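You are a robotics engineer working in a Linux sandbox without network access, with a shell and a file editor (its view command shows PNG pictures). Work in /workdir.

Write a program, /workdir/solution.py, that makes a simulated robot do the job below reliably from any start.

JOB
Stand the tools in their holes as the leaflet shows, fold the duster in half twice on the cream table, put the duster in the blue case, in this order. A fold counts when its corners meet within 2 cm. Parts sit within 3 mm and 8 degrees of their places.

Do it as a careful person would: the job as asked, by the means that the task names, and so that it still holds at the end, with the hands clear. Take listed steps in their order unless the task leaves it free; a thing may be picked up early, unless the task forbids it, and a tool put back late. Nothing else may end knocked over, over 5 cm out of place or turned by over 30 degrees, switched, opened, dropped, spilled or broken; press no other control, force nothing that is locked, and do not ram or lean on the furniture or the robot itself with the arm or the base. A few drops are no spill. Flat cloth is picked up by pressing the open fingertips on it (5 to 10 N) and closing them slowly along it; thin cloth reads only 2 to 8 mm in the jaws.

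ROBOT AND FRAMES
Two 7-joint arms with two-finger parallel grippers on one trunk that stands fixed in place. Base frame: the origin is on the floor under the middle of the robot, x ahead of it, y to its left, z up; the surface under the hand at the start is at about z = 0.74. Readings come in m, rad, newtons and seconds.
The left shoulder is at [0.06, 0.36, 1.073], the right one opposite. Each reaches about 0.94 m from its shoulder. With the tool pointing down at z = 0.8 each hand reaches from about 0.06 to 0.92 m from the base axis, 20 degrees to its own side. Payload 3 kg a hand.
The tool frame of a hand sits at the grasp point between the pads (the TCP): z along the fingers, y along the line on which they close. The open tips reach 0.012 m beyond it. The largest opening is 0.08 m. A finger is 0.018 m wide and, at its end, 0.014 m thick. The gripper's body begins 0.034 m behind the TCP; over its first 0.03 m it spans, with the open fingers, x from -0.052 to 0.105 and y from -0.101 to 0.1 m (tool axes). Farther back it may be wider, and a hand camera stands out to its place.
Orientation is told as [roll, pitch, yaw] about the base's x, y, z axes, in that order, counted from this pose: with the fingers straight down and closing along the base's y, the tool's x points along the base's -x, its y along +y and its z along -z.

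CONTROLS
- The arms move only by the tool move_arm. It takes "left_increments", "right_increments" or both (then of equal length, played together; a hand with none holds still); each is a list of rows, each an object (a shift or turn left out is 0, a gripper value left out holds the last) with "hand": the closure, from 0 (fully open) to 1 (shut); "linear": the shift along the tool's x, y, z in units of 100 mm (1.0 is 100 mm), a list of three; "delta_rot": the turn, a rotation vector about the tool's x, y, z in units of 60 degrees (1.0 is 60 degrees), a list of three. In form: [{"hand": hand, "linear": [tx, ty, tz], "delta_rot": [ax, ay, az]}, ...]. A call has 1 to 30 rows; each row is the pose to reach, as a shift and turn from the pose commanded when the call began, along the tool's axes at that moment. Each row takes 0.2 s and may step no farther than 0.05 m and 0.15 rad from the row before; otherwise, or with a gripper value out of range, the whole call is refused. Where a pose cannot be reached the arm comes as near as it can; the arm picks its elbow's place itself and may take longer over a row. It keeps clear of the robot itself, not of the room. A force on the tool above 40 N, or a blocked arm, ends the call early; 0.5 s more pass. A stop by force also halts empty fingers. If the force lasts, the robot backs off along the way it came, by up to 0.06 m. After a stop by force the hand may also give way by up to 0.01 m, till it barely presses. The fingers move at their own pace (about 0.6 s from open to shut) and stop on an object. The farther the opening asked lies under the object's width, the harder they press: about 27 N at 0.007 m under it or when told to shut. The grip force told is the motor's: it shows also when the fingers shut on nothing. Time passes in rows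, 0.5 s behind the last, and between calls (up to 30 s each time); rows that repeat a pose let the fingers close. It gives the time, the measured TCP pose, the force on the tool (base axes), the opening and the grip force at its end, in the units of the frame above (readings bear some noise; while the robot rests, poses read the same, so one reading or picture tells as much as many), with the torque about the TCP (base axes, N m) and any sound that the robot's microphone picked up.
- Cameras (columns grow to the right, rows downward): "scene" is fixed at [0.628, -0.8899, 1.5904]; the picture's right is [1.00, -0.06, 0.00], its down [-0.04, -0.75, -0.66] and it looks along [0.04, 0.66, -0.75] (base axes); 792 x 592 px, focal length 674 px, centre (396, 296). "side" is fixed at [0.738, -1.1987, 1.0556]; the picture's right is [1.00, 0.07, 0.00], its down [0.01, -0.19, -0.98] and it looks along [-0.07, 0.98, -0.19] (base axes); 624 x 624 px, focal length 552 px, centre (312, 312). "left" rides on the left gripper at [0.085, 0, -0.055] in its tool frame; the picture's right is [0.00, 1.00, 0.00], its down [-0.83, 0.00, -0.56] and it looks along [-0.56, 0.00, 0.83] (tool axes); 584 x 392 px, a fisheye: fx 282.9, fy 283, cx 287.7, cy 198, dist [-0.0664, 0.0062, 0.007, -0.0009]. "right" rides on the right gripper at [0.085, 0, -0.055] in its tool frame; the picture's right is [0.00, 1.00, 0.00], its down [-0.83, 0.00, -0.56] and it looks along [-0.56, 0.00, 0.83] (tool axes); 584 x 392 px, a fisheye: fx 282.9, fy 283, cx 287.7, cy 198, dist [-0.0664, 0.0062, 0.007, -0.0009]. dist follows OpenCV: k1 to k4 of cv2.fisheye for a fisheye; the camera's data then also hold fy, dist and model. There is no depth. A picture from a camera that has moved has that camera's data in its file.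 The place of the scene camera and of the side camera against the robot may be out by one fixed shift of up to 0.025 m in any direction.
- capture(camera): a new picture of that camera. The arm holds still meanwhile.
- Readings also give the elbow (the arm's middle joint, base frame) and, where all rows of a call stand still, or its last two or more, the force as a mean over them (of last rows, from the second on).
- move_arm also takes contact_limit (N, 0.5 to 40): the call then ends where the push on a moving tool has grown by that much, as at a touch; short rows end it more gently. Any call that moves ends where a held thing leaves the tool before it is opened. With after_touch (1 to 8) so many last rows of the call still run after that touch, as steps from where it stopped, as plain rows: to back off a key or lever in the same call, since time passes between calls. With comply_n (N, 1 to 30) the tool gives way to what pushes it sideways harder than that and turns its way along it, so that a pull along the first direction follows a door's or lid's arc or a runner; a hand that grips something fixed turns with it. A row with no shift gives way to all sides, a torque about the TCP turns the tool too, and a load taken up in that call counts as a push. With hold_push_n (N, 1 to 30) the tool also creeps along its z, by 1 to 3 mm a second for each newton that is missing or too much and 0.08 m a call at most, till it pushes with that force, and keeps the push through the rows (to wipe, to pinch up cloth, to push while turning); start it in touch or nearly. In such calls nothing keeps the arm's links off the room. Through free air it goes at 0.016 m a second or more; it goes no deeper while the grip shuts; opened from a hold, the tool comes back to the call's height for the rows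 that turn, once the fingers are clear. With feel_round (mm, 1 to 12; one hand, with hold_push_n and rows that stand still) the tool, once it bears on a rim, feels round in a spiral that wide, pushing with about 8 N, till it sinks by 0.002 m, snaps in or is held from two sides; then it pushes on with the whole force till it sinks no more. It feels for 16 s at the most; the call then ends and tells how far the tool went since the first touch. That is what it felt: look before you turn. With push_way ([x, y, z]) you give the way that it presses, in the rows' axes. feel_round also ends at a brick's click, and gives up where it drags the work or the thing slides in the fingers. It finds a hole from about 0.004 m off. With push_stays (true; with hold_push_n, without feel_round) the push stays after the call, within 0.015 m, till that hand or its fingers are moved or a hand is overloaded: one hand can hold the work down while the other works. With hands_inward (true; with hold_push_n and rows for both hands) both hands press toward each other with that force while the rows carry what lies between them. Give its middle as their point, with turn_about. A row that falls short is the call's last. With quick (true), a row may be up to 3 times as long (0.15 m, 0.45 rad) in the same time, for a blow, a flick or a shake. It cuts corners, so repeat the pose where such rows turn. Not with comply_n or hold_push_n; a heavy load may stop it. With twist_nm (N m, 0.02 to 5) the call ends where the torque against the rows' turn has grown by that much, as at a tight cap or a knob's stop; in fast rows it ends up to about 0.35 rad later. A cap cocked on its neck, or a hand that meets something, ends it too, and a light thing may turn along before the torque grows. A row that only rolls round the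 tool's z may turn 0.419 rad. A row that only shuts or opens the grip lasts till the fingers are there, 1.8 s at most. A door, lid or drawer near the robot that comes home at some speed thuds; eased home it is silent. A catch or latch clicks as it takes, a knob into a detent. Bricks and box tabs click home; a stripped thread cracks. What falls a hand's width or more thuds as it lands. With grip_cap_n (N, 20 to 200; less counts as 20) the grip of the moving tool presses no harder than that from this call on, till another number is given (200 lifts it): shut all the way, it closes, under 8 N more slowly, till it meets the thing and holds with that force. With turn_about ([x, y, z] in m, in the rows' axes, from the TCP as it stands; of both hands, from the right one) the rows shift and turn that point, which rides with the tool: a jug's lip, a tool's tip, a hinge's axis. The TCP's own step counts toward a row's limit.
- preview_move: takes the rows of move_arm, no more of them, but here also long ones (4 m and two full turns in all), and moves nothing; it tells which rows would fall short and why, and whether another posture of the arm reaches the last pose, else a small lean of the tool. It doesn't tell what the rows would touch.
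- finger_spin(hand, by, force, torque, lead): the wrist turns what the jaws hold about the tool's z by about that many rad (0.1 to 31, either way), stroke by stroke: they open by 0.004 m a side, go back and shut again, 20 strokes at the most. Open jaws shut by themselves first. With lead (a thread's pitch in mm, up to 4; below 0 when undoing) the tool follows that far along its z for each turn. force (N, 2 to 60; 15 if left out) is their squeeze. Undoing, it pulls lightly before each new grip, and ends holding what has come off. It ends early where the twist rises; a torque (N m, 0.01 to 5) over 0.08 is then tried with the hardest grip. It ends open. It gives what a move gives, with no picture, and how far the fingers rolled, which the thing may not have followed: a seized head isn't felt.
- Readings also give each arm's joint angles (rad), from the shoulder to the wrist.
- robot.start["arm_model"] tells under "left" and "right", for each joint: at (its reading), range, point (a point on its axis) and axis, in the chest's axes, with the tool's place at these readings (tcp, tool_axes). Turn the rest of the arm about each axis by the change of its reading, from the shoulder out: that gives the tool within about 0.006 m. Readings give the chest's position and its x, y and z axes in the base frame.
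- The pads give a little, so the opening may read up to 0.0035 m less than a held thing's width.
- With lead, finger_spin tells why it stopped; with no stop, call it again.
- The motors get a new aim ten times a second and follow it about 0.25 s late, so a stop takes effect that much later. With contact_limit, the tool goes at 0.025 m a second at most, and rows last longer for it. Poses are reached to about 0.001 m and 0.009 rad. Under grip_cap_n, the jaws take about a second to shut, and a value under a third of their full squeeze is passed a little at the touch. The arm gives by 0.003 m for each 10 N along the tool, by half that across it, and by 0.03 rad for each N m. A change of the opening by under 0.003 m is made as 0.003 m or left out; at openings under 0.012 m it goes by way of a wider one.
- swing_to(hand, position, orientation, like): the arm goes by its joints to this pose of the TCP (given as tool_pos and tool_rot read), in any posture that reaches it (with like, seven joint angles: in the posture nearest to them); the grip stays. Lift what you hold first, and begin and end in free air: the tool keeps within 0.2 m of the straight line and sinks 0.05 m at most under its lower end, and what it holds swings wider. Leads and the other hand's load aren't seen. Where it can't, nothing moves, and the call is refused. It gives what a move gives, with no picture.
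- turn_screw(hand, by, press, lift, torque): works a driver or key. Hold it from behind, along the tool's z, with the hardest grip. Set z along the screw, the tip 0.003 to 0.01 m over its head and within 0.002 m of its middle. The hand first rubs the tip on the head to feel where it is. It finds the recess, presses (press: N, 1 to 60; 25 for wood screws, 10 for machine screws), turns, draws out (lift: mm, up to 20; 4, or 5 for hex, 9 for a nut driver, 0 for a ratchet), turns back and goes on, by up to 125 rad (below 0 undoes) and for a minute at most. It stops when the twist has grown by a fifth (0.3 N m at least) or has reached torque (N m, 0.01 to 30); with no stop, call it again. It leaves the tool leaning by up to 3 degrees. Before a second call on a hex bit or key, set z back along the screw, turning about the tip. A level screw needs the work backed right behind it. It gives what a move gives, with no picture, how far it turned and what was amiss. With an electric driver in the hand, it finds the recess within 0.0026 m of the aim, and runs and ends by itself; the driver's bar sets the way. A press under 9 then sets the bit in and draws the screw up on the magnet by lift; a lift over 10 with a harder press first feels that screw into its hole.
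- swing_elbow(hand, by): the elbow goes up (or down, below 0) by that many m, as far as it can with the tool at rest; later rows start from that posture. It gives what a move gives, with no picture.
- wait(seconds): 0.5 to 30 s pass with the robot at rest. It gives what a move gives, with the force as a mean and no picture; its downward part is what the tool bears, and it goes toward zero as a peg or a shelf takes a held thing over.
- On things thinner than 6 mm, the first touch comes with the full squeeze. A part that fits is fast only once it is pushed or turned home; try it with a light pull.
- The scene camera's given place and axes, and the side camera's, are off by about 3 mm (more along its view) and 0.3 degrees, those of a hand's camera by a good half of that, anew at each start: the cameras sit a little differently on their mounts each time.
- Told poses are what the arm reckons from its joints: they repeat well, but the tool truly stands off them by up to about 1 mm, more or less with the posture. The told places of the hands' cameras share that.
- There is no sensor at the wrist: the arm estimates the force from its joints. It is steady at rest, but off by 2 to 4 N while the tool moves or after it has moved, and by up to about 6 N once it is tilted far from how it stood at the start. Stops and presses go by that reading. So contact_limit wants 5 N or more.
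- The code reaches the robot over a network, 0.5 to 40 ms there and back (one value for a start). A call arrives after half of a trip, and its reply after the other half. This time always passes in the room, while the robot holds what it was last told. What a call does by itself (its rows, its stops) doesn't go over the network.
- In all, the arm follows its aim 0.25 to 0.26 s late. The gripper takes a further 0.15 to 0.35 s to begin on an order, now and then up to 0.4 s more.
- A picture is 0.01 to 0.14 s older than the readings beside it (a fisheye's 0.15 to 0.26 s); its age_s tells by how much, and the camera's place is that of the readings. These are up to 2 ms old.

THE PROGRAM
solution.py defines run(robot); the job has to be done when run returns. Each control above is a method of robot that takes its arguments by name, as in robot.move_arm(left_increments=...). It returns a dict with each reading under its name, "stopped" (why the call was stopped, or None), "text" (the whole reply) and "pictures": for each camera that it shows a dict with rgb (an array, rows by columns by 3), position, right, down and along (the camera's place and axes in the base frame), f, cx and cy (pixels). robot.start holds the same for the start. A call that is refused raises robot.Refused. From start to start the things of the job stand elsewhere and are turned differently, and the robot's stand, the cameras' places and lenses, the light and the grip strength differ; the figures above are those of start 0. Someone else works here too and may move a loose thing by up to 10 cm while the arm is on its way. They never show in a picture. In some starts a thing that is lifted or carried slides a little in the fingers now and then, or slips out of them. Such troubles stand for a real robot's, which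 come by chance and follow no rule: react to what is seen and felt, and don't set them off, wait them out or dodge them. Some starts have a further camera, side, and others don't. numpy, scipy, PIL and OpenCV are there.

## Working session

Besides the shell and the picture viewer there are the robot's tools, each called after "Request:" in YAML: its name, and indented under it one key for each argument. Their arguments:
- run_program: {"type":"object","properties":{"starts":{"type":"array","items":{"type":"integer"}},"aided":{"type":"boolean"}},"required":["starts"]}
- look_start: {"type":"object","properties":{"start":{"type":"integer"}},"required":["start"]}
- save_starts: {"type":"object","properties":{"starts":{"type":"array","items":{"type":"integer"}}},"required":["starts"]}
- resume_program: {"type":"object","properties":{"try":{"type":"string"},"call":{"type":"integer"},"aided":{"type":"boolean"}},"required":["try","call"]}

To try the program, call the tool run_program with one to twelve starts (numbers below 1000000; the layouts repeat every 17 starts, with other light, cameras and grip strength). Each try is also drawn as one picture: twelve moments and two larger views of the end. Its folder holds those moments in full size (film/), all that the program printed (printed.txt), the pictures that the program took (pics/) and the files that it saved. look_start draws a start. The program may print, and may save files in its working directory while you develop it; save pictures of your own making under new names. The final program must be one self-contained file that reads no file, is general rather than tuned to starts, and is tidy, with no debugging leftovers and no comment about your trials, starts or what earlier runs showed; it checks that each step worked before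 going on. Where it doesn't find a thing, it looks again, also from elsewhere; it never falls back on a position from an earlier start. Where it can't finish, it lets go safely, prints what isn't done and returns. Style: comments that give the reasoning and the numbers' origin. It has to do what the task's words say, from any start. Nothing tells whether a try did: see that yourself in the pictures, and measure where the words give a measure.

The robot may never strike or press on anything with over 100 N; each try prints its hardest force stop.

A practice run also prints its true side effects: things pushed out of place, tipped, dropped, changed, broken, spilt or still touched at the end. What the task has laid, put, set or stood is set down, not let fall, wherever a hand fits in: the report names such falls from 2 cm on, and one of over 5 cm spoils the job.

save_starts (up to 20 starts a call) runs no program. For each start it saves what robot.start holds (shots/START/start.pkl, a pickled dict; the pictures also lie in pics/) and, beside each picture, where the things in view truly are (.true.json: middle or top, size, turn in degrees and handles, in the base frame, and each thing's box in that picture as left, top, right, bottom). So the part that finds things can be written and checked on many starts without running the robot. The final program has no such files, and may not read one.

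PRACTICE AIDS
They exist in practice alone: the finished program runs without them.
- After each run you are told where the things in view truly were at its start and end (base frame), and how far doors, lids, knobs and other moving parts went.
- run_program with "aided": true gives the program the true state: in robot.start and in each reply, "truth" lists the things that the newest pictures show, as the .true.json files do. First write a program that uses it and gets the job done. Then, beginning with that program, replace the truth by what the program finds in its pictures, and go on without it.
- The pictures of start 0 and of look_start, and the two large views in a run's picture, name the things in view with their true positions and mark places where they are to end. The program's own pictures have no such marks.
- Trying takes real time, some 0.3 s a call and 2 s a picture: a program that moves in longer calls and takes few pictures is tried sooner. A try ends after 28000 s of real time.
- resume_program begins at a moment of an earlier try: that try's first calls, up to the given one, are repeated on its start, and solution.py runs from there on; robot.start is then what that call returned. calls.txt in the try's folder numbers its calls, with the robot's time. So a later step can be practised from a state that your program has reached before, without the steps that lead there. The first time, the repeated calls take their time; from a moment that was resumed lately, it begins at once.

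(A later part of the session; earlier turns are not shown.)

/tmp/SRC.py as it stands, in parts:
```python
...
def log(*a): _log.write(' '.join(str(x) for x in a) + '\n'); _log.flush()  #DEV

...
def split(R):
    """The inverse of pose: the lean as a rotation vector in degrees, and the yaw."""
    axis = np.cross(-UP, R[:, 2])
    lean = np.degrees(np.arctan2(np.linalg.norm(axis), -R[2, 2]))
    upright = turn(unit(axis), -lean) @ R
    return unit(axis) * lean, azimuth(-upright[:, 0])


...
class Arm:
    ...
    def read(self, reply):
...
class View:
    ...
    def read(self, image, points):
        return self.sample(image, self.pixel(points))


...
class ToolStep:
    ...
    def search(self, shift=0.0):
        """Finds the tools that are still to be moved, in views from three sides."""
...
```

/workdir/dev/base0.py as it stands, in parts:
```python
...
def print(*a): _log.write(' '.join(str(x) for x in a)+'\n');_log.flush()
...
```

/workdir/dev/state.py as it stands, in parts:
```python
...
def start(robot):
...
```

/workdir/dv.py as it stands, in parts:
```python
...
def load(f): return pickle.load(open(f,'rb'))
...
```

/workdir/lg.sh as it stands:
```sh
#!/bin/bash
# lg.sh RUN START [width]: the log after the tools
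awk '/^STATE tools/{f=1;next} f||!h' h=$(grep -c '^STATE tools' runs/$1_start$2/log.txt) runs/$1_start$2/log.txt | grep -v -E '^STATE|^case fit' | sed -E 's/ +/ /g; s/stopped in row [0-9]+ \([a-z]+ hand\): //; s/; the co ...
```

View /workdir/v/a.png

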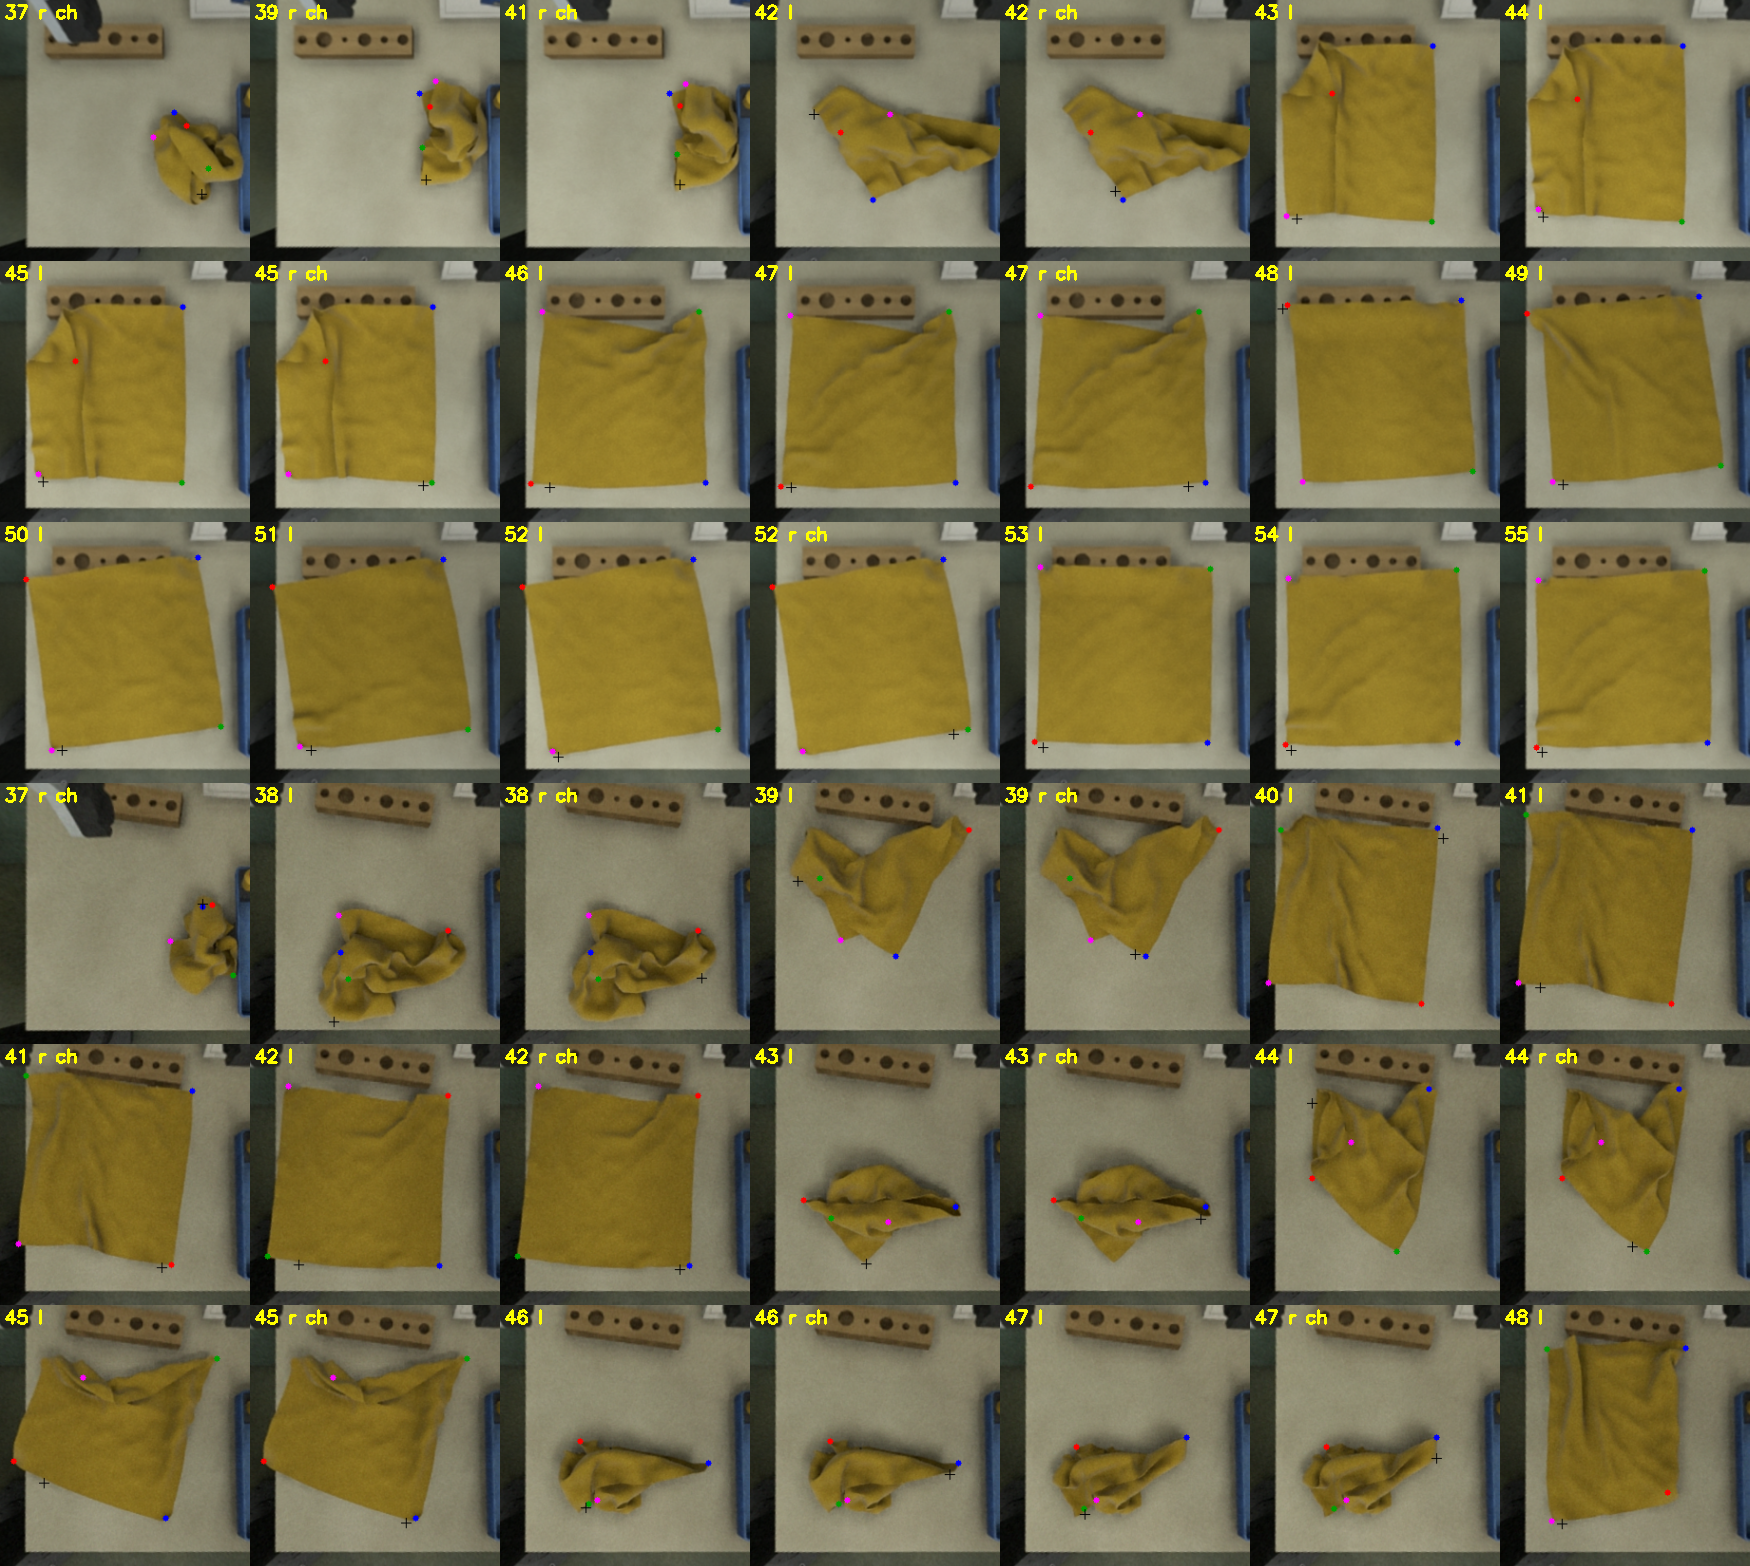

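```bash
cd /workdir; grep -n -A26 'def pinch' dev/old70.py; grep -n -A14 'def fold_once' dev/old70.py; grep -n '^V = ' dev/old70.py; for s in 57 59 60 65 68 71; do ./lg.sh 036 $s 330 | grep -B14 -E 'RESULT' | grep -E 'RESULT|pinch' | sed -E 's/\[\[.*\]\]//'| cut -c1-130; done
```

```text
164:    def pinch(self, arm, outline, place, yaw, slack=30):
165-        """Sets the open fingertips down and closes them slowly. On cloth they press with 7 N, as the
166-        task says. Astride a corner they slide on the bare table, where they judder from 4 N on."""
167-        p, R = self.approach(arm, place, yaw, PINCH_OPENING, slack)
168-        for limit in (6, 9):    # the force reading may jump by 6 N as the arm sets off
169-            arm.attempt(to(at(p, TABLE_Z + 0.005), R, rows=12), contact_limit=limit)
170-            if arm.p[2] < TABLE_Z + 0.03:
171-                break
172-        touch = arm.p[2]  #DEV
173-        fingertips = [self.table.uv(p + way * (PINCH_OPENING / 2 + 0.006) * R[:, 1]) for way in (-1, 1)]
174-        on_cloth = any(np.linalg.norm(outline.points - tip, axis=1).min() < 0.005 for tip in fingertips)
175-        for force in (7 if on_cloth else 2, 2, 1):
176-            closing = [to(opening=w) for w in np.arange(arm.width - 0.004, 0.011, -0.004)]
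177-            if arm.attempt(to(), *closing, to(opening=0.0, rows=3),
178-                           hold_push_n=force, push_way=(arm.R.T @ -UP).tolist()):
179-                break
180-        self.dev('pinch', arm.side, place, 'yaw %.0f' % self.yaw_of(arm), 'touch %.4f' % touch, on_cloth, force)  #DEV
181-        self.check_held(arm)
182-        self.tried = []
183-
184:    def pinch_tip(self, arm, outline, tip):
185-        """Returns the hand's yaw against the way the cloth runs from the tip."""
186-        inward = outline.inward(tip)
187-        self.pinch(arm, outline, tip + BITE * inward, azimuth(inward))
188-        return self.yaw_of(arm) - azimuth(inward)
189-
190-    def let_go(self, *arms):
191-        together({arm: [to(opening=max(0.04, arm.width), rows=4), to(arm.p + 0.03 * UP, rows=2),
192-                        to(at(arm.p, max(arm.p[2] + 0.04, TRAVEL_Z - 0.03)), opening=MAX_OPENING)] for arm in arms})
193-
194-    def move(self, arm, *stations, step=0.045):
195-        """One hand through stations (u, v, z, yaw), leaning as its reach asks for."""
196-        goals = [to(self.table.point(u, v, z), self.axes(yaw)) for u, v, z, yaw in stations]
197-        arm.go(*(to(p, arm.leant(p, R)) for p, R, _ in arm.plan(goals, step)), step=step + 0.001)
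198-
199-    def step_aside(self, arm):
200-        """Out of the other arm's way and its pictures."""
201-        u, v, z, yaw = (0.5, -0.03, 1.0, 45) if arm is self.right else (-0.22, 0.42, 1.15, -45)
202-        p = self.table.point(u, v, z)
203-        self.bench.travel(arm, p, arm.leant(p, self.axes(yaw)))
204-        arm.raise_elbow()
205-
206-    def carry(self, spacing, *stations, step=0.045):
207-        """Both hands, spacing apart along u, through stations (the left one's u, v, z, roll).
208-        The left one leans away from the other; before the table it also rolls twice as far,
209-        since its palm would meet the right arm's shoulder there."""
210-        goals = {self.left: [], self.right: []}
343:    def fold_once(self, outline, corners):
344-        """Hangs the duster by two corners, draws it onto the table and lays these corners back on the
345-        others. It ends as a strip along u that stands out over the table's end."""
346-        left, right = self.left, self.right
347-        along = unit(corners[1] - corners[0])
348-        self.step_aside(right)
349-        for arm, corner, way in ((left, corners[0], 1), (right, corners[1], -1)):
350-            self.pinch(arm, outline, corner + way * V['bite'] * along - V['off'] * across(along), azimuth(along), 0)
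351-        spacing, u = span(left.p, right.p) + V['taut'], V['bite'] - OVERHANG + 0.014
352-        for _ in range(4):
353-            self.draw_on(spacing, u)
354-            self.carry(spacing, (u, 0.345, 0.85, 0), (u, 0.25, 0.865, 0), step=0.02)
355-            lower = self.lower_corners(0.21)
356-            if lower[1] is not None:
357-                # The part that stands out pulls the rest after it, by the same amount each time.
13:V = dict(bite=0.012, off=0.003, taut=0.003, short=0.012, z=0.764, roll=10, press=0)  #DEV
[933 p63] pinch right [0.1253 0.1473] yaw 87 touch 0.7538 False 2  w 0.0078 0.0037 elb 1.33 1.32
[974 p64] pinch left [0.0199 0.1229] yaw -9 touch 0.7540 True 7  w 0.0017 0.0796 elb 1.30 1.38
[986 p64] pinch right [0.2816 0.0813] yaw -9 touch 0.7538 True 7  w 0.0017 0.0017 elb 1.30 1.32
RESULT {'z': 0.757, 'roll': 0} p69  [0.312 0.152]
[1097 p70] pinch left [0.0127 0.076 ] yaw 1 touch 0.7541 True 7  w 0.0020 0.0799 elb 1.15 1.38
[1112 p70] pinch right [0.2862 0.081 ] yaw 1 touch 0.7542 True 7  w 0.0020 0.0027 elb 1.15 1.32
RESULT {} p77  [0.318 0.152]
[1205 p77] pinch right [0.238 0.1024] yaw 0 touch 0.7543 True 7  w 0.0027 0.0027 elb 1.17 1.31
[1247 p78] pinch left [0.0312 0.0761] yaw 0 touch 0.7538 True 7  w 0.0020 0.0799 elb 1.17 1.38
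[1263 p78] pinch right [0.2778 0.0769] yaw 0 touch 0.7540 True 7  w 0.0017 0.0020 elb 1.17 1.30
RESULT {'bite': 0.024} p83  [0.3055 0.152 ]
[595 p49] pinch left [0.0645 0.1235] yaw 1 touch 0.7542 True 2  w 0.0000 0.0798 elb 1.26 1.35
[630 p50] pinch left [0.0661 0.1128] yaw 3 touch 0.7542 True 7  w 0.0030 0.0798 elb 1.26 1.35
[645 p50] pinch right [0.3136 0.1264] yaw 3 touch 0.7540 True 7  w 0.0029 0.0030 elb 1.26 1.27
RESULT {'bite': 0.024, 'press': 0.04, 'short': 0.002, 'roll': 0} p55  [0.312 0.152]
[801 p57] pinch left [0.0323 0.0716] yaw 6 touch 0.7540 True 7  w 0.0021 0.0795 elb 1.27 1.35
[815 p57] pinch right [0.3049 0.101 ] yaw 6 touch 0.7542 True 7  w 0.0021 0.0026 elb 1.27 1.28
RESULT {'z': 0.757, 'roll': 0} p64  [0.3192 0.1516]
[949 p65] pinch left [0.0035 0.092 ] yaw -2 touch 0.7540 True 7  w 0.0020 0.0798 elb 1.21 1.35
[964 p65] pinch right [0.2783 0.0784] yaw -2 touch 0.7539 True 7  w 0.0019 0.0025 elb 1.21 1.29
RESULT {} p72  [0.3074 0.1533]
[1288 p81] pinch right [0.266 0.184] yaw 139 touch 0.7548 True 7  w 0.0018 0.0022 elb 1.28 1.25
[1323 p82] pinch right [0.1278 0.1677] yaw 77 touch 0.7539 False 2  w 0.0018 0.0029 elb 1.32 1.29
[1366 p83] pinch left [0.0529 0.0776] yaw 0 touch 0.7540 True 7  w 0.0021 0.0799 elb 1.27 1.35
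[1376 p83] pinch right [0.299 0.0793] yaw 0 touch 0.7539 True 7  w 0.0014 0.0018 elb 1.27 1.29
RESULT {'bite': 0.024} p86  [0.3055 0.153 ]
[576 p46] pinch right [0.232 0.166] yaw 132 touch 0.7535 True 7  w 0.0030 0.0027 elb 1.27 1.29
[609 p47] pinch right [0.1305 0.1779] yaw 83 touch 0.7524 False 2  w 0.0030 0.0026 elb 1.31 1.31
[655 p48] pinch left [0.0598 0.0818] yaw 1 touch 0.7542 True 7  w 0.0022 0.0798 elb 1.22 1.35
[665 p48] pinch right [0.3272 0.0847] yaw 1 touch 0.7541 True 7  w 0.0020 0.0016 elb 1.22 1.29
RESULT {'roll': -10} p51  [0.3086 0.1542]
[766 p52] pinch left [0.0355 0.0736] yaw 8 touch 0.7542 True 7  w 0.0039 0.0798 elb 1.23 1.35
[777 p52] pinch right [0.3023 0.1095] yaw 8 touch 0.7540 True 7  w 0.0021 0.0027 elb 1.23 1.29
RESULT {'press': 0.04, 'short': 0.002, 'roll': 0} p59  [0.3127 0.1412]
[880 p59] pinch right [0.2395 0.1029] yaw -0 touch 0.7545 True 7  w 0.0027 0.0029 elb 1.15 1.31
[922 p60] pinch left [0.0312 0.0637] yaw 4 touch 0.7543 True 7  w 0.0026 0.0798 elb 1.14 1.35
[933 p60] pinch right [0.3043 0.0826] yaw 4 touch 0.7542 True 7  w 0.0016 0.0016 elb 1.14 1.30
RESULT {'off': 0.011} p65  [0.3086 0.1514]
[1059 p66] pinch left [0.0211 0.0758] yaw 3 touch 0.7542 True 2  w 0.0019 0.0798 elb 1.15 1.35
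[1074 p66] pinch right [0.2931 0.0879] yaw 3 touch 0.7541 True 7  w 0.0019 0.0029 elb 1.15 1.30
RESULT {'taut': 0.012} p73  [0.3177 0.1518]
RESULT {'bite': 0.024, 'press': 0.04, 'short': 0.002, 'roll': 0} p99  [0.312 0.152]
```

```bash
cd /workdir; cat > /tmp/a.py <<'E'
import re,glob,numpy as np
np.set_printoptions(precision=1,suppress=True,linewidth=200)
for f in sorted(glob.glob('runs/03[67]_start*/log.txt')):
    L=open(f).read().split('\n');low=None;pin={}
    for l in L:
        m=re.search(r'pinch (\w)\w+ \[ *(\S+) +([^ \]]+) *\].*?(\[\[.*\]\])',l)
        if m: pin[m[1]]=(np.array([float(m[2]),float(m[3])])*1000,np.array(eval(m[4])))
        if '] lower' in l: low=l
        if l.startswith('RESULT'):
            C0=np.array(eval(re.search(r'\[\[.*\]\]',low)[0]));meas=re.findall(r'array\(\[ *(\S+?) *, *(\S+?) *\]\)',low)
            C=np.array(eval(re.search(r'\[\[.*\]\]',l)[0]))
            bot=C0[np.argsort(C0[:,2])[:2]];bot=bot[np.argsort(bot[:,0])];top=C0[np.argsort(C0[:,2])[2:]];top=top[np.argsort(top[:,0])]
            C=C[np.argsort(C[:,0])];out=[]
            for b,P in zip(bot,(C[:2],C[2:])):
                k=np.linalg.norm(P-b,axis=1).argmin();out+=[P[k][:2]-b[:2],P[1-k]-P[k]]
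            print(f[5:16],re.search(r'\{.*\}|fold1',l)[0][:34].ljust(34),'bot',bot[:,:2].ravel(),'held',top.ravel(),'meas',(np.array(meas,float)*1000-bot[:,:2]).round().ravel() if len(meas)==2 else None,'moved',out[0],out[2],'err',out[1],out[3])
E
python - < /tmp/a.py
```

```text
036_start60 {'z': 0.757, 'roll': 0}            bot [-16  91 270  92] held [ -4 250 122 273 250 125] meas [ 5. -7.  8.  1.] moved [0 0] [ 2 -2] err [10  6 11] [ 2  5 13]
036_start60 {}                                 bot [-10 114 278 109] held [-15 250 111 265 250 114] meas [-4. -2.  3. -7.] moved [0 0] [-1 -4] err [ -2 -10  -2] [-8  1  4]
036_start60 {'bite': 0.024}                    bot [-17  91 276  94] held [ -7 251 121 275 251 124] meas [ 7. -6.  6.  0.] moved [ 0 -1] [0 0] err [10  2 14] [ 0  3 15]
036_start65 {'bite': 0.024, 'press': 0.04, 'sh bot [-13 105 280 108] held [  5 249 124 273 250 113] meas [-3.  6. -1.  2.] moved [0 1] [0 0] err [10  1 16] [-5  0  2]
036_start65 {'z': 0.757, 'roll': 0}            bot [ -5 117 282 113] held [-16 249 111 271 249 111] meas [-9. -4. -1. -4.] moved [-3 -3] [0 0] err [ 7 10 -4] [0 8 2]
036_start65 {}                                 bot [-11  85 279  93] held [ -3 249 118 282 246 110] meas [-2.  4.  9. -1.] moved [0 0] [0 0] err [ 9  8 10] [7 9 7]
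036_start65 {'bite': 0.024}                    bot [ -5  96 284  91] held [  9 250 110 287 258 121] meas [-3. -1. -5. -3.] moved [0 0] [0 0] err [-1  4  7] [-10   5  21]
036_start68 {'roll': -10}                      bot [-15 105 274  93] held [ 10 250 130 285 250 121] meas [-7. -2. -1. -3.] moved [ 1 -1] [0 0] err [-5 -5 21] [-7 -9  2]
036_start68 {'press': 0.04, 'short': 0.002, 'r bot [-19  95 277 110] held [-32 250 110 249 249 111] meas [ -2. -10.   4.  -6.] moved [ 2 -1] [ 0 -3] err [ 7 -2  4] [-5 -2  0]
036_start68 {'off': 0.011}                     bot [ -7  87 285  96] held [-15 250 114 280 250 125] meas [-6. -3.  2. -5.] moved [ 1 -2] [0 0] err [-1  5 12] [ 1 -3 12]
036_start68 {'taut': 0.012}                    bot [-15  89 280 111] held [-46 250 113 249 250 112] meas [-7.  0. -0. -2.] moved [0 0] [-1 -1] err [ 8 -2  6] [-6  5  2]
036_start68 {'bite': 0.024, 'press': 0.04, 'sh bot [-16 107 266  94] held [-22 250 122 262 254 125] meas [ -3. -15.   1. -11.] moved [0 0] [ 0 -3] err [ -1 -22  11] [7 1 1]
037_start91 fold1                              bot [ -8  89 280  91] held [ -1 250 121 286 250 112] meas [ 6. -8.  3. -3.] moved [ 0 -2] [ 1 -1] err [ 4 -3  7] [ 3  2 10]
```

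```bash
cd /workdir; for s in 85 86 88 92 93 98; do echo == $s; ./lg.sh 037 $s 400 | grep -E -B1 '^SETBACK (the hands|the .* arm)|case could' | grep -v -E '^--' | sed -E 's/\[\[.*\]\]//; s/the force on the tool passed its limit at 40 N.*/40N/' | cut -c1-220 | head -8; done; ./lg.sh 037 88 200 | tail -22;  ./lg.sh 037 86 250 | grep -A9 'p39. look' | sed -E 's/\[\[.*\]\]//'
```

```text
== 85
[688] ! left p [ 0.4086 -0.1831 0.8343] off [ 0.0129 0.0248 -0.2257] ang 4.2 q [ 1.049 0.581 -0.045 1.934 -0.012 0.515 0.283] F [-2.5 0.9 0.8] the held thing left the tool
SETBACK the hands did not get where they should
[1105] ! left p [ 0.3945 -0.1632 0.8762] off [ 0.0265 0.017 -0.1838] ang 3.5 q [ 1.244 0.454 -0.241 2.037 0.148 0.557 0.131] F [-1.4 -0.9 0.9] the held thing left the tool
SETBACK the hands did not get where they should
== 86
[479] ! left p [ 0.3502 -0.2358 1.053 ] off [0.0189 0.0188 0.133 ] ang 3.7 q [ 2.857 -1.307 -1.593 2.04 -1.189 0.564 1.026] F [ 2.2 2.5 -0.8] 
SETBACK the hands did not get where they should
== 88
== 92
[583] ! left p [ 0.4069 -0.0577 0.8526] off [ 0.0057 0.0145 -0.2074] ang 2.4 q [ 0.932 0.314 -0.049 2.365 0.021 0.295 0.063] F [3.2 1. 0.1] the held thing left the tool
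SETBACK the hands did not get where they should
== 93
[561] ! right p [ 0.3833 -0.1979 0.7912] off [ 0.0001 -0.0012 0.0112] ang 0.2 q [-0.19 0.267 0.712 2.826 0.731 -0.028 -1.613] F [-0.2 1. -1.8] the arm was blocked (arm near the other arm)
SETBACK the right arm did not get where it should
[596] ! right p [ 0.3808 -0.1955 0.7999] off [ 0.0002 -0.0002 0.0199] ang 0.4 q [-0.22 0.225 0.763 2.829 0.81 0.012 -1.686] F [ 0. 0. -1.3] the arm was blocked (arm near the other arm)
SETBACK the right arm did not get where it should
[655] ! left p [ 0.2236 -0.2879 1.0151] off [ 0.0005 -0.0009 0.0951] ang 0.5 q [ 2.054 0.354 -0.827 2.051 1.705 0.656 -0.639] F [-1.4 -1.8 0.2] 
SETBACK the hands did not get where they should
[685] ! left p [ 0.3534 -0.049 0.9946] off [0.0139 0.2321 0.1946] ang 31.3 q [-0.333 -0.286 1.3 2.402 0.251 0.723 0.082] F [-0.3 -0.2 -0.5] 
SETBACK the left arm cannot swing: it found no way there; nothing moved
== 98
[557] ! left p [ 0.3578 -0.113 0.8344] off [ 0.055 0.0676 -0.2256] ang 8.5 q [ 1.375 0.414 -0.314 2.314 0.361 0.236 -0.173] F [ 1.8 0.1 -3.1] the held thing left the tool
SETBACK the hands did not get where they should
[933] ! left p [ 0.2979 -0.1631 0.8439] off [ 0.0063 0.0063 -0.2161] ang 3.2 q [ 1.278 0.408 -0.124 2.211 0.012 0.412 0.382] F [ 0.8 0. -2.3] the held thing left the tool
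SETBACK the hands did not get where they should
[1034] ! left p [ 0.2877 -0.1257 0.8702] off [ 0.0256 0.014 -0.1898] ang 3.5 q [ 1.51 0.283 -0.354 2.347 0.134 0.428 0.269] F [ 1.7 0.6 -0.9] the held thing left the tool
SETBACK the hands did not get where they should
slid 0.0094 [ 1.5 3.1 -0.2] [ 0.0008 -0.0002 0.0003]
case at [0.4423 0.1753] 17.056613349185568 expected [0.455 0.15 ] 317 s
slide plan (-0.0935, -0.03, 0, 0, 5, 5)
wall 0.004 [ 1. 1. -0.6]
slid 0.009 [-2.5 0.1 3.7] [-0.0005 0.0005 0.0005]
case at [0.4417 0.1744] 16.425973509334312 expected [0.455 0.15 ] 331 s
slide plan (-0.0935, -0.03, 0, 0, 5, 5)
wall 0.004 [ 0.2 0.2 -0.1]
slid 0.0085 [ 0.4 2.5 -0.5] [-0.0003 0.001 -0.0004]
case at [0.4433 0.174 ] 15.158851064543143 expected [0.455 0.15 ] 345 s
slide plan (-0.0935, -0.03, 0, 0, 5, 5)
wall 0.004 [ 1.8 -0.4 0.8]
slid 0.0085 [0.9 2.1 3.3] [-0.0004 0.0009 0.0004]
case at [0.4426 0.1734] 14.790045035985912 expected [0.455 0.15 ] 358 s
slide plan (-0.0935, -0.03, 0, 0, 4, 4)
wall 0.004 [ 0.7 0.4 -0.9]
slid 0.0083 [-1.7 3.8 2.2] [-0.0006 0.0012 0.0006]
case at [0.4427 0.1731] 14.375644267693644 expected [0.455 0.15 ] 371 s
slide plan (-0.0935, -0.03, 0, 0, 4, 4)
wall 0.004 [3. 1.6 0.2]
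slid 0.0083 [-0.9 4.7 0.7] [-0.0012 0.0014 -0.0004]
case at [0.4422 0.1719] 14.188427133240197 expected [0.455 0.15 ] 384 s
[435 p39] look area 0.37  w 0.0797 0.0797 elb 1.35 1.36
edge [0.064 0.272] [0.206 0.148] False 0.189
[456 p39] pinch left [0.0748 0.26 ] yaw -41 touch 0.7556 True 7  w 0.0031 0.0797 elb 1.14 1.36
[473 p39] pinch right [0.1846 0.1479] yaw 139 touch 0.7557 True 7  w 0.0028 0.0015 elb 1.14 1.31
[479] ! left p [ 0.3502 -0.2358 1.053 ] off [0.0189 0.0188 0.133 ] ang 3.7 q [ 2.857 -1.307 -1.593 2.04 -1.189 0.564 1.026] F [ 2.2 2.5 -0.8] 
SETBACK the hands did not get where they should
ROUND 497
SETBACK the duster was not found
ROUND 520
SETBACK the duster was not found
```

```bash
cd /workdir; cat ik.py; python - <<'E'
import pickle,numpy as np
S=pickle.load(open('shots/0/start.pkl','rb'))
for s in('left','right'):
    m=S['arm_model'][s]
    J=m['joints'] if isinstance(m,dict) and 'joints' in m else m
    print(s,m if not isinstance(J,list) else [(j['range']) for j in J])
E
head -c 600 runs/037_start86/calls.txt; for s in 85 92 98; do ./lg.sh 037 $s 330 | grep -B2 'held thing left' | grep 'pinch right' | sed -E 's/\[\[.*\]\]//'| cut -c1-130; done; grep -h -c -i -E 'slip|slid |lost' runs/037_start{85,92,98}/log.txt; ./lg.sh 037 93 300 | grep -A12 'p43. look' | sed -E 's/\[\[.*\]\]//'
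```

```text
import numpy as np,pickle
from scipy.spatial.transform import Rotation as Rot
AM=pickle.load(open('/workdir/shots/0/start.pkl','rb'))['arm_model']
CH=np.array([0,0,1.0729])
def fk(side,q):
    m=AM[side];R=np.eye(3);t=np.zeros(3);pts=[];ax=[]
    for i in range(7):
        p=np.array(m['point'][i]);a=np.array(m['axis'][i]);pts.append(R@p+t+CH);ax.append(R@a)
        Q=Rot.from_rotvec(a*(q[i]-m['at'][i])).as_matrix();t=t+R@(p-Q@p);R=R@Q
    return R@np.array(m['tcp'])+t+CH,R@np.array(m['tool_axes']).T,np.array(pts),np.array(ax)
def ik(side,p,R,q,it=30):
    q=np.array(q,float);rg=np.array(AM[side]['range']);mid=rg.mean(1);hw=(rg[:,1]-rg[:,0])/2
    for _ in range(it):
        p0,R0,pts,ax=fk(side,q);e=np.r_[p-p0,0.3*Rot.from_matrix(R@R0.T).as_rotvec()]
        J=np.vstack([np.cross(ax,p0-pts).T,0.3*ax.T]);Jp=J.T@np.linalg.inv(J@J.T+1e-4*np.eye(6))
        g=-0.05*((q-mid)/hw)**7
        q=np.clip(q+np.clip(Jp@e+(np.eye(7)-Jp@J)@g,-.2,.2),rg[:,0],rg[:,1])
    p0,R0,pts,ax=fk(side,q)
    return q,np.linalg.norm(p-p0),np.degrees(np.linalg.norm(Rot.from_matrix(R@R0.T).as_rotvec())),pts
def follow(side,wps,q=None):
    q=np.array(AM[side]['at'] if q is None else q)
    for p1,R1 in wps:
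        p,R,_,_=fk(side,q);rv=Rot.from_matrix(R.T@R1).as_rotvec();p1=np.array(p1)
        for s in np.linspace(0,1,16)[1:]: q,e,a,pts=ik(side,p+(p1-p)*s,R@Rot.from_rotvec(rv*s).as_matrix(),q,6 if s<1 else 30)
        print(side,np.round(p1,2),'err %.3f %.1f'%(e,a),np.round(q,2),'elbow',np.round(pts[3],2),'wrist',np.round(pts[5],2))
    return q
def aim(az,down,spin=0):
    return Rot.from_euler('ZYZ',[az,down-90,spin],degrees=True).as_matrix()@np.diag([-1.,1,-1])
left {'at': [0.50492, 0.53861, 0.08098, 1.44723, -0.0452, 1.1575, 0.59254], 'range': [[-2.86234, 2.86234], [-1.72788, 1.72788], [-2.86234, 2.86234], [0.10472, 3.03687], [-2.86234, 2.86234], [-0.57596, 3.12414], [-3.64774, 2.07694]], 'point': [[0.06, 0.36, 0.0], [0.06, 0.36, 0.0], [0.2019, 0.2816, 0.2712], [0.2604, 0.2416, 0.2291], [0.5817, 0.0298, 0.1503], [0.5817, 0.0298, 0.1503], [0.6547, -0.0193, 0.0433]], 'axis': [[0.0, 0.0, -1.0], [0.4837, 0.8753, 0.0], [-0.449, 0.2481, -0.8584], [0.5429, 0.8388, -0.0415], [-0.7596, 0.5115, 0.4017], [0.5585, 0.8295, -0.0001], [0.0001, 0.0001, 1.0]], 'slides': [False, False, False, False, False, False, False], 'tcp': [0.6547, -0.0193, -0.0567], 'tool_axes': [[-1.0, -0.0001, 0.0001], [-0.0001, 1.0, -0.0001], [-0.0001, -0.0001, -1.0]]}
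right {'at': [-0.03368, -0.37577, -0.00175, 2.4864, -0.00052, 1.03079, -0.03526], 'range': [[-2.86234, 2.86234], [-1.72788, 1.72788], [-2.86234, 2.86234], [0.10472, 3.03687], [-2.86234, 2.86234], [-0.57596, 3.12414], [-3.64774, 2.07694]], 'point': [[0.06, -0.36, 0.0], [0.06, -0.36, 0.0], [-0.0559, -0.3561, 0.2939], [0.0208, -0.3588, 0.3242], [0.3923, -0.3719, 0.1976], [0.3923, -0.3719, 0.1976], [0.4803, -0.375, 0.0906]], 'axis': [[0.0, 0.0, 1.0], [0.0337, 0.9994, 0.0], [-0.3668, 0.0124, 0.9302], [0.0354, 0.9994, 0.0007], [0.8573, -0.03, -0.514], [0.0351, 0.9994, 0.0002], [0.0002, 0.0002, -1.0]], 'slides': [False, False, False, False, False, False, False], 'tcp': [0.4803, -0.3749, -0.0094], 'tool_axes': [[-1.0, -0.0001, -0.0002], [-0.0001, 1.0, 0.0002], [0.0002, 0.0002, -1.0]]}
1 1.9 s move_arm
2 4.1 s move_arm
3 5.1 s wait
4 5.1 s capture
5 7.6 s move_arm
6 8.6 s wait
7 8.6 s capture
8 12.7 s move_arm
9 13.7 s wait
10 13.7 s capture
11 17.7 s move_arm
12 18.7 s wait
13 18.8 s capture
14 22.8 s move_arm
15 23.8 s wait
16 23.8 s capture
17 29.6 s move_arm
18 30.6 s wait
19 30.6 s capture
20 34.0 s move_arm
21 35.0 s wait
22 35.0 s capture
23 38.4 s move_arm
24 39.4 s wait
25 39.4 s capture
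26 42.2 s move_arm
27 43.2 s wait
28 43.2 s capture
29 46.3 s move_arm
30 47.3 s wait
31 47.4 s capture
32 48.7 s move_arm
33 49.8 s move_arm
34 52.6 s move_arm
35 54.1 s move_arm
3[687 p45] pinch right [0.2686 0.1079] yaw -175 touch 0.7544 True 7  w 0.0023 0.0013 elb 1.24 1.30
[1103 p53] pinch right [0.301 0.054] yaw -180 touch 0.7543 True 7  w 0.0020 0.0066 elb 1.23 1.31
[582 p42] pinch right [0.2637 0.0398] yaw 178 touch 0.7547 True 7  w 0.0054 0.0032 elb 1.30 1.31
[556 p42] pinch right [0.2461 0.1513] yaw 165 touch 0.7557 True 7  w 0.0051 0.0048 elb 1.29 1.33
[932 p49] pinch right [0.2842 0.0521] yaw -178 touch 0.7547 True 7  w 0.0019 0.0074 elb 1.27 1.32
[1033 p51] pinch right [0.3012 0.0599] yaw -179 touch 0.7546 True 7  w 0.0019 0.0070 elb 1.28 1.32
2
1
1
[611 p43] look area 0.58  w 0.0799 0.0800 elb 1.36 1.39
edge [0.012 0.28 ] [0.134 0.128] False 0.195
[630 p43] pinch left [0.016 0.2627] yaw -51 touch 0.7560 True 7  w 0.0022 0.0800 elb 1.30 1.39
[650 p43] pinch right [0.1219 0.1388] yaw 129 touch 0.7551 True 7  w 0.0022 0.0030 elb 1.30 1.32
[655] ! left p [ 0.2236 -0.2879 1.0151] off [ 0.0005 -0.0009 0.0951] ang 0.5 q [ 2.054 0.354 -0.827 2.051 1.705 0.656 -0.639] F [-1.4 -1.8 0.2] 
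SETBACK the hands did not get where they should
ROUND 676
[680 p44] look area 0.30  w 0.0800 0.0798 elb 1.36 1.14
edge [0.148 0.042] [0.306 0.152] False 0.193
[685] ! left p [ 0.3534 -0.049 0.9946] off [0.0139 0.2321 0.1946] ang 31.3 q [-0.333 -0.286 1.3 2.402 0.251 0.723 0.082] F [-0.3 -0.2 -0.5] 
SETBACK the left arm cannot swing: it found no way there; nothing moved
[690] ! left p [ 0.3531 -0.0496 1. ] off [ 0. -0.0003 -0.0345] ang 0.1 q [-0.316 -0.297 1.279 2.395 0.262 0.738 0.075] F [-0.4 -1. -1.6] 
ROUND 692
```

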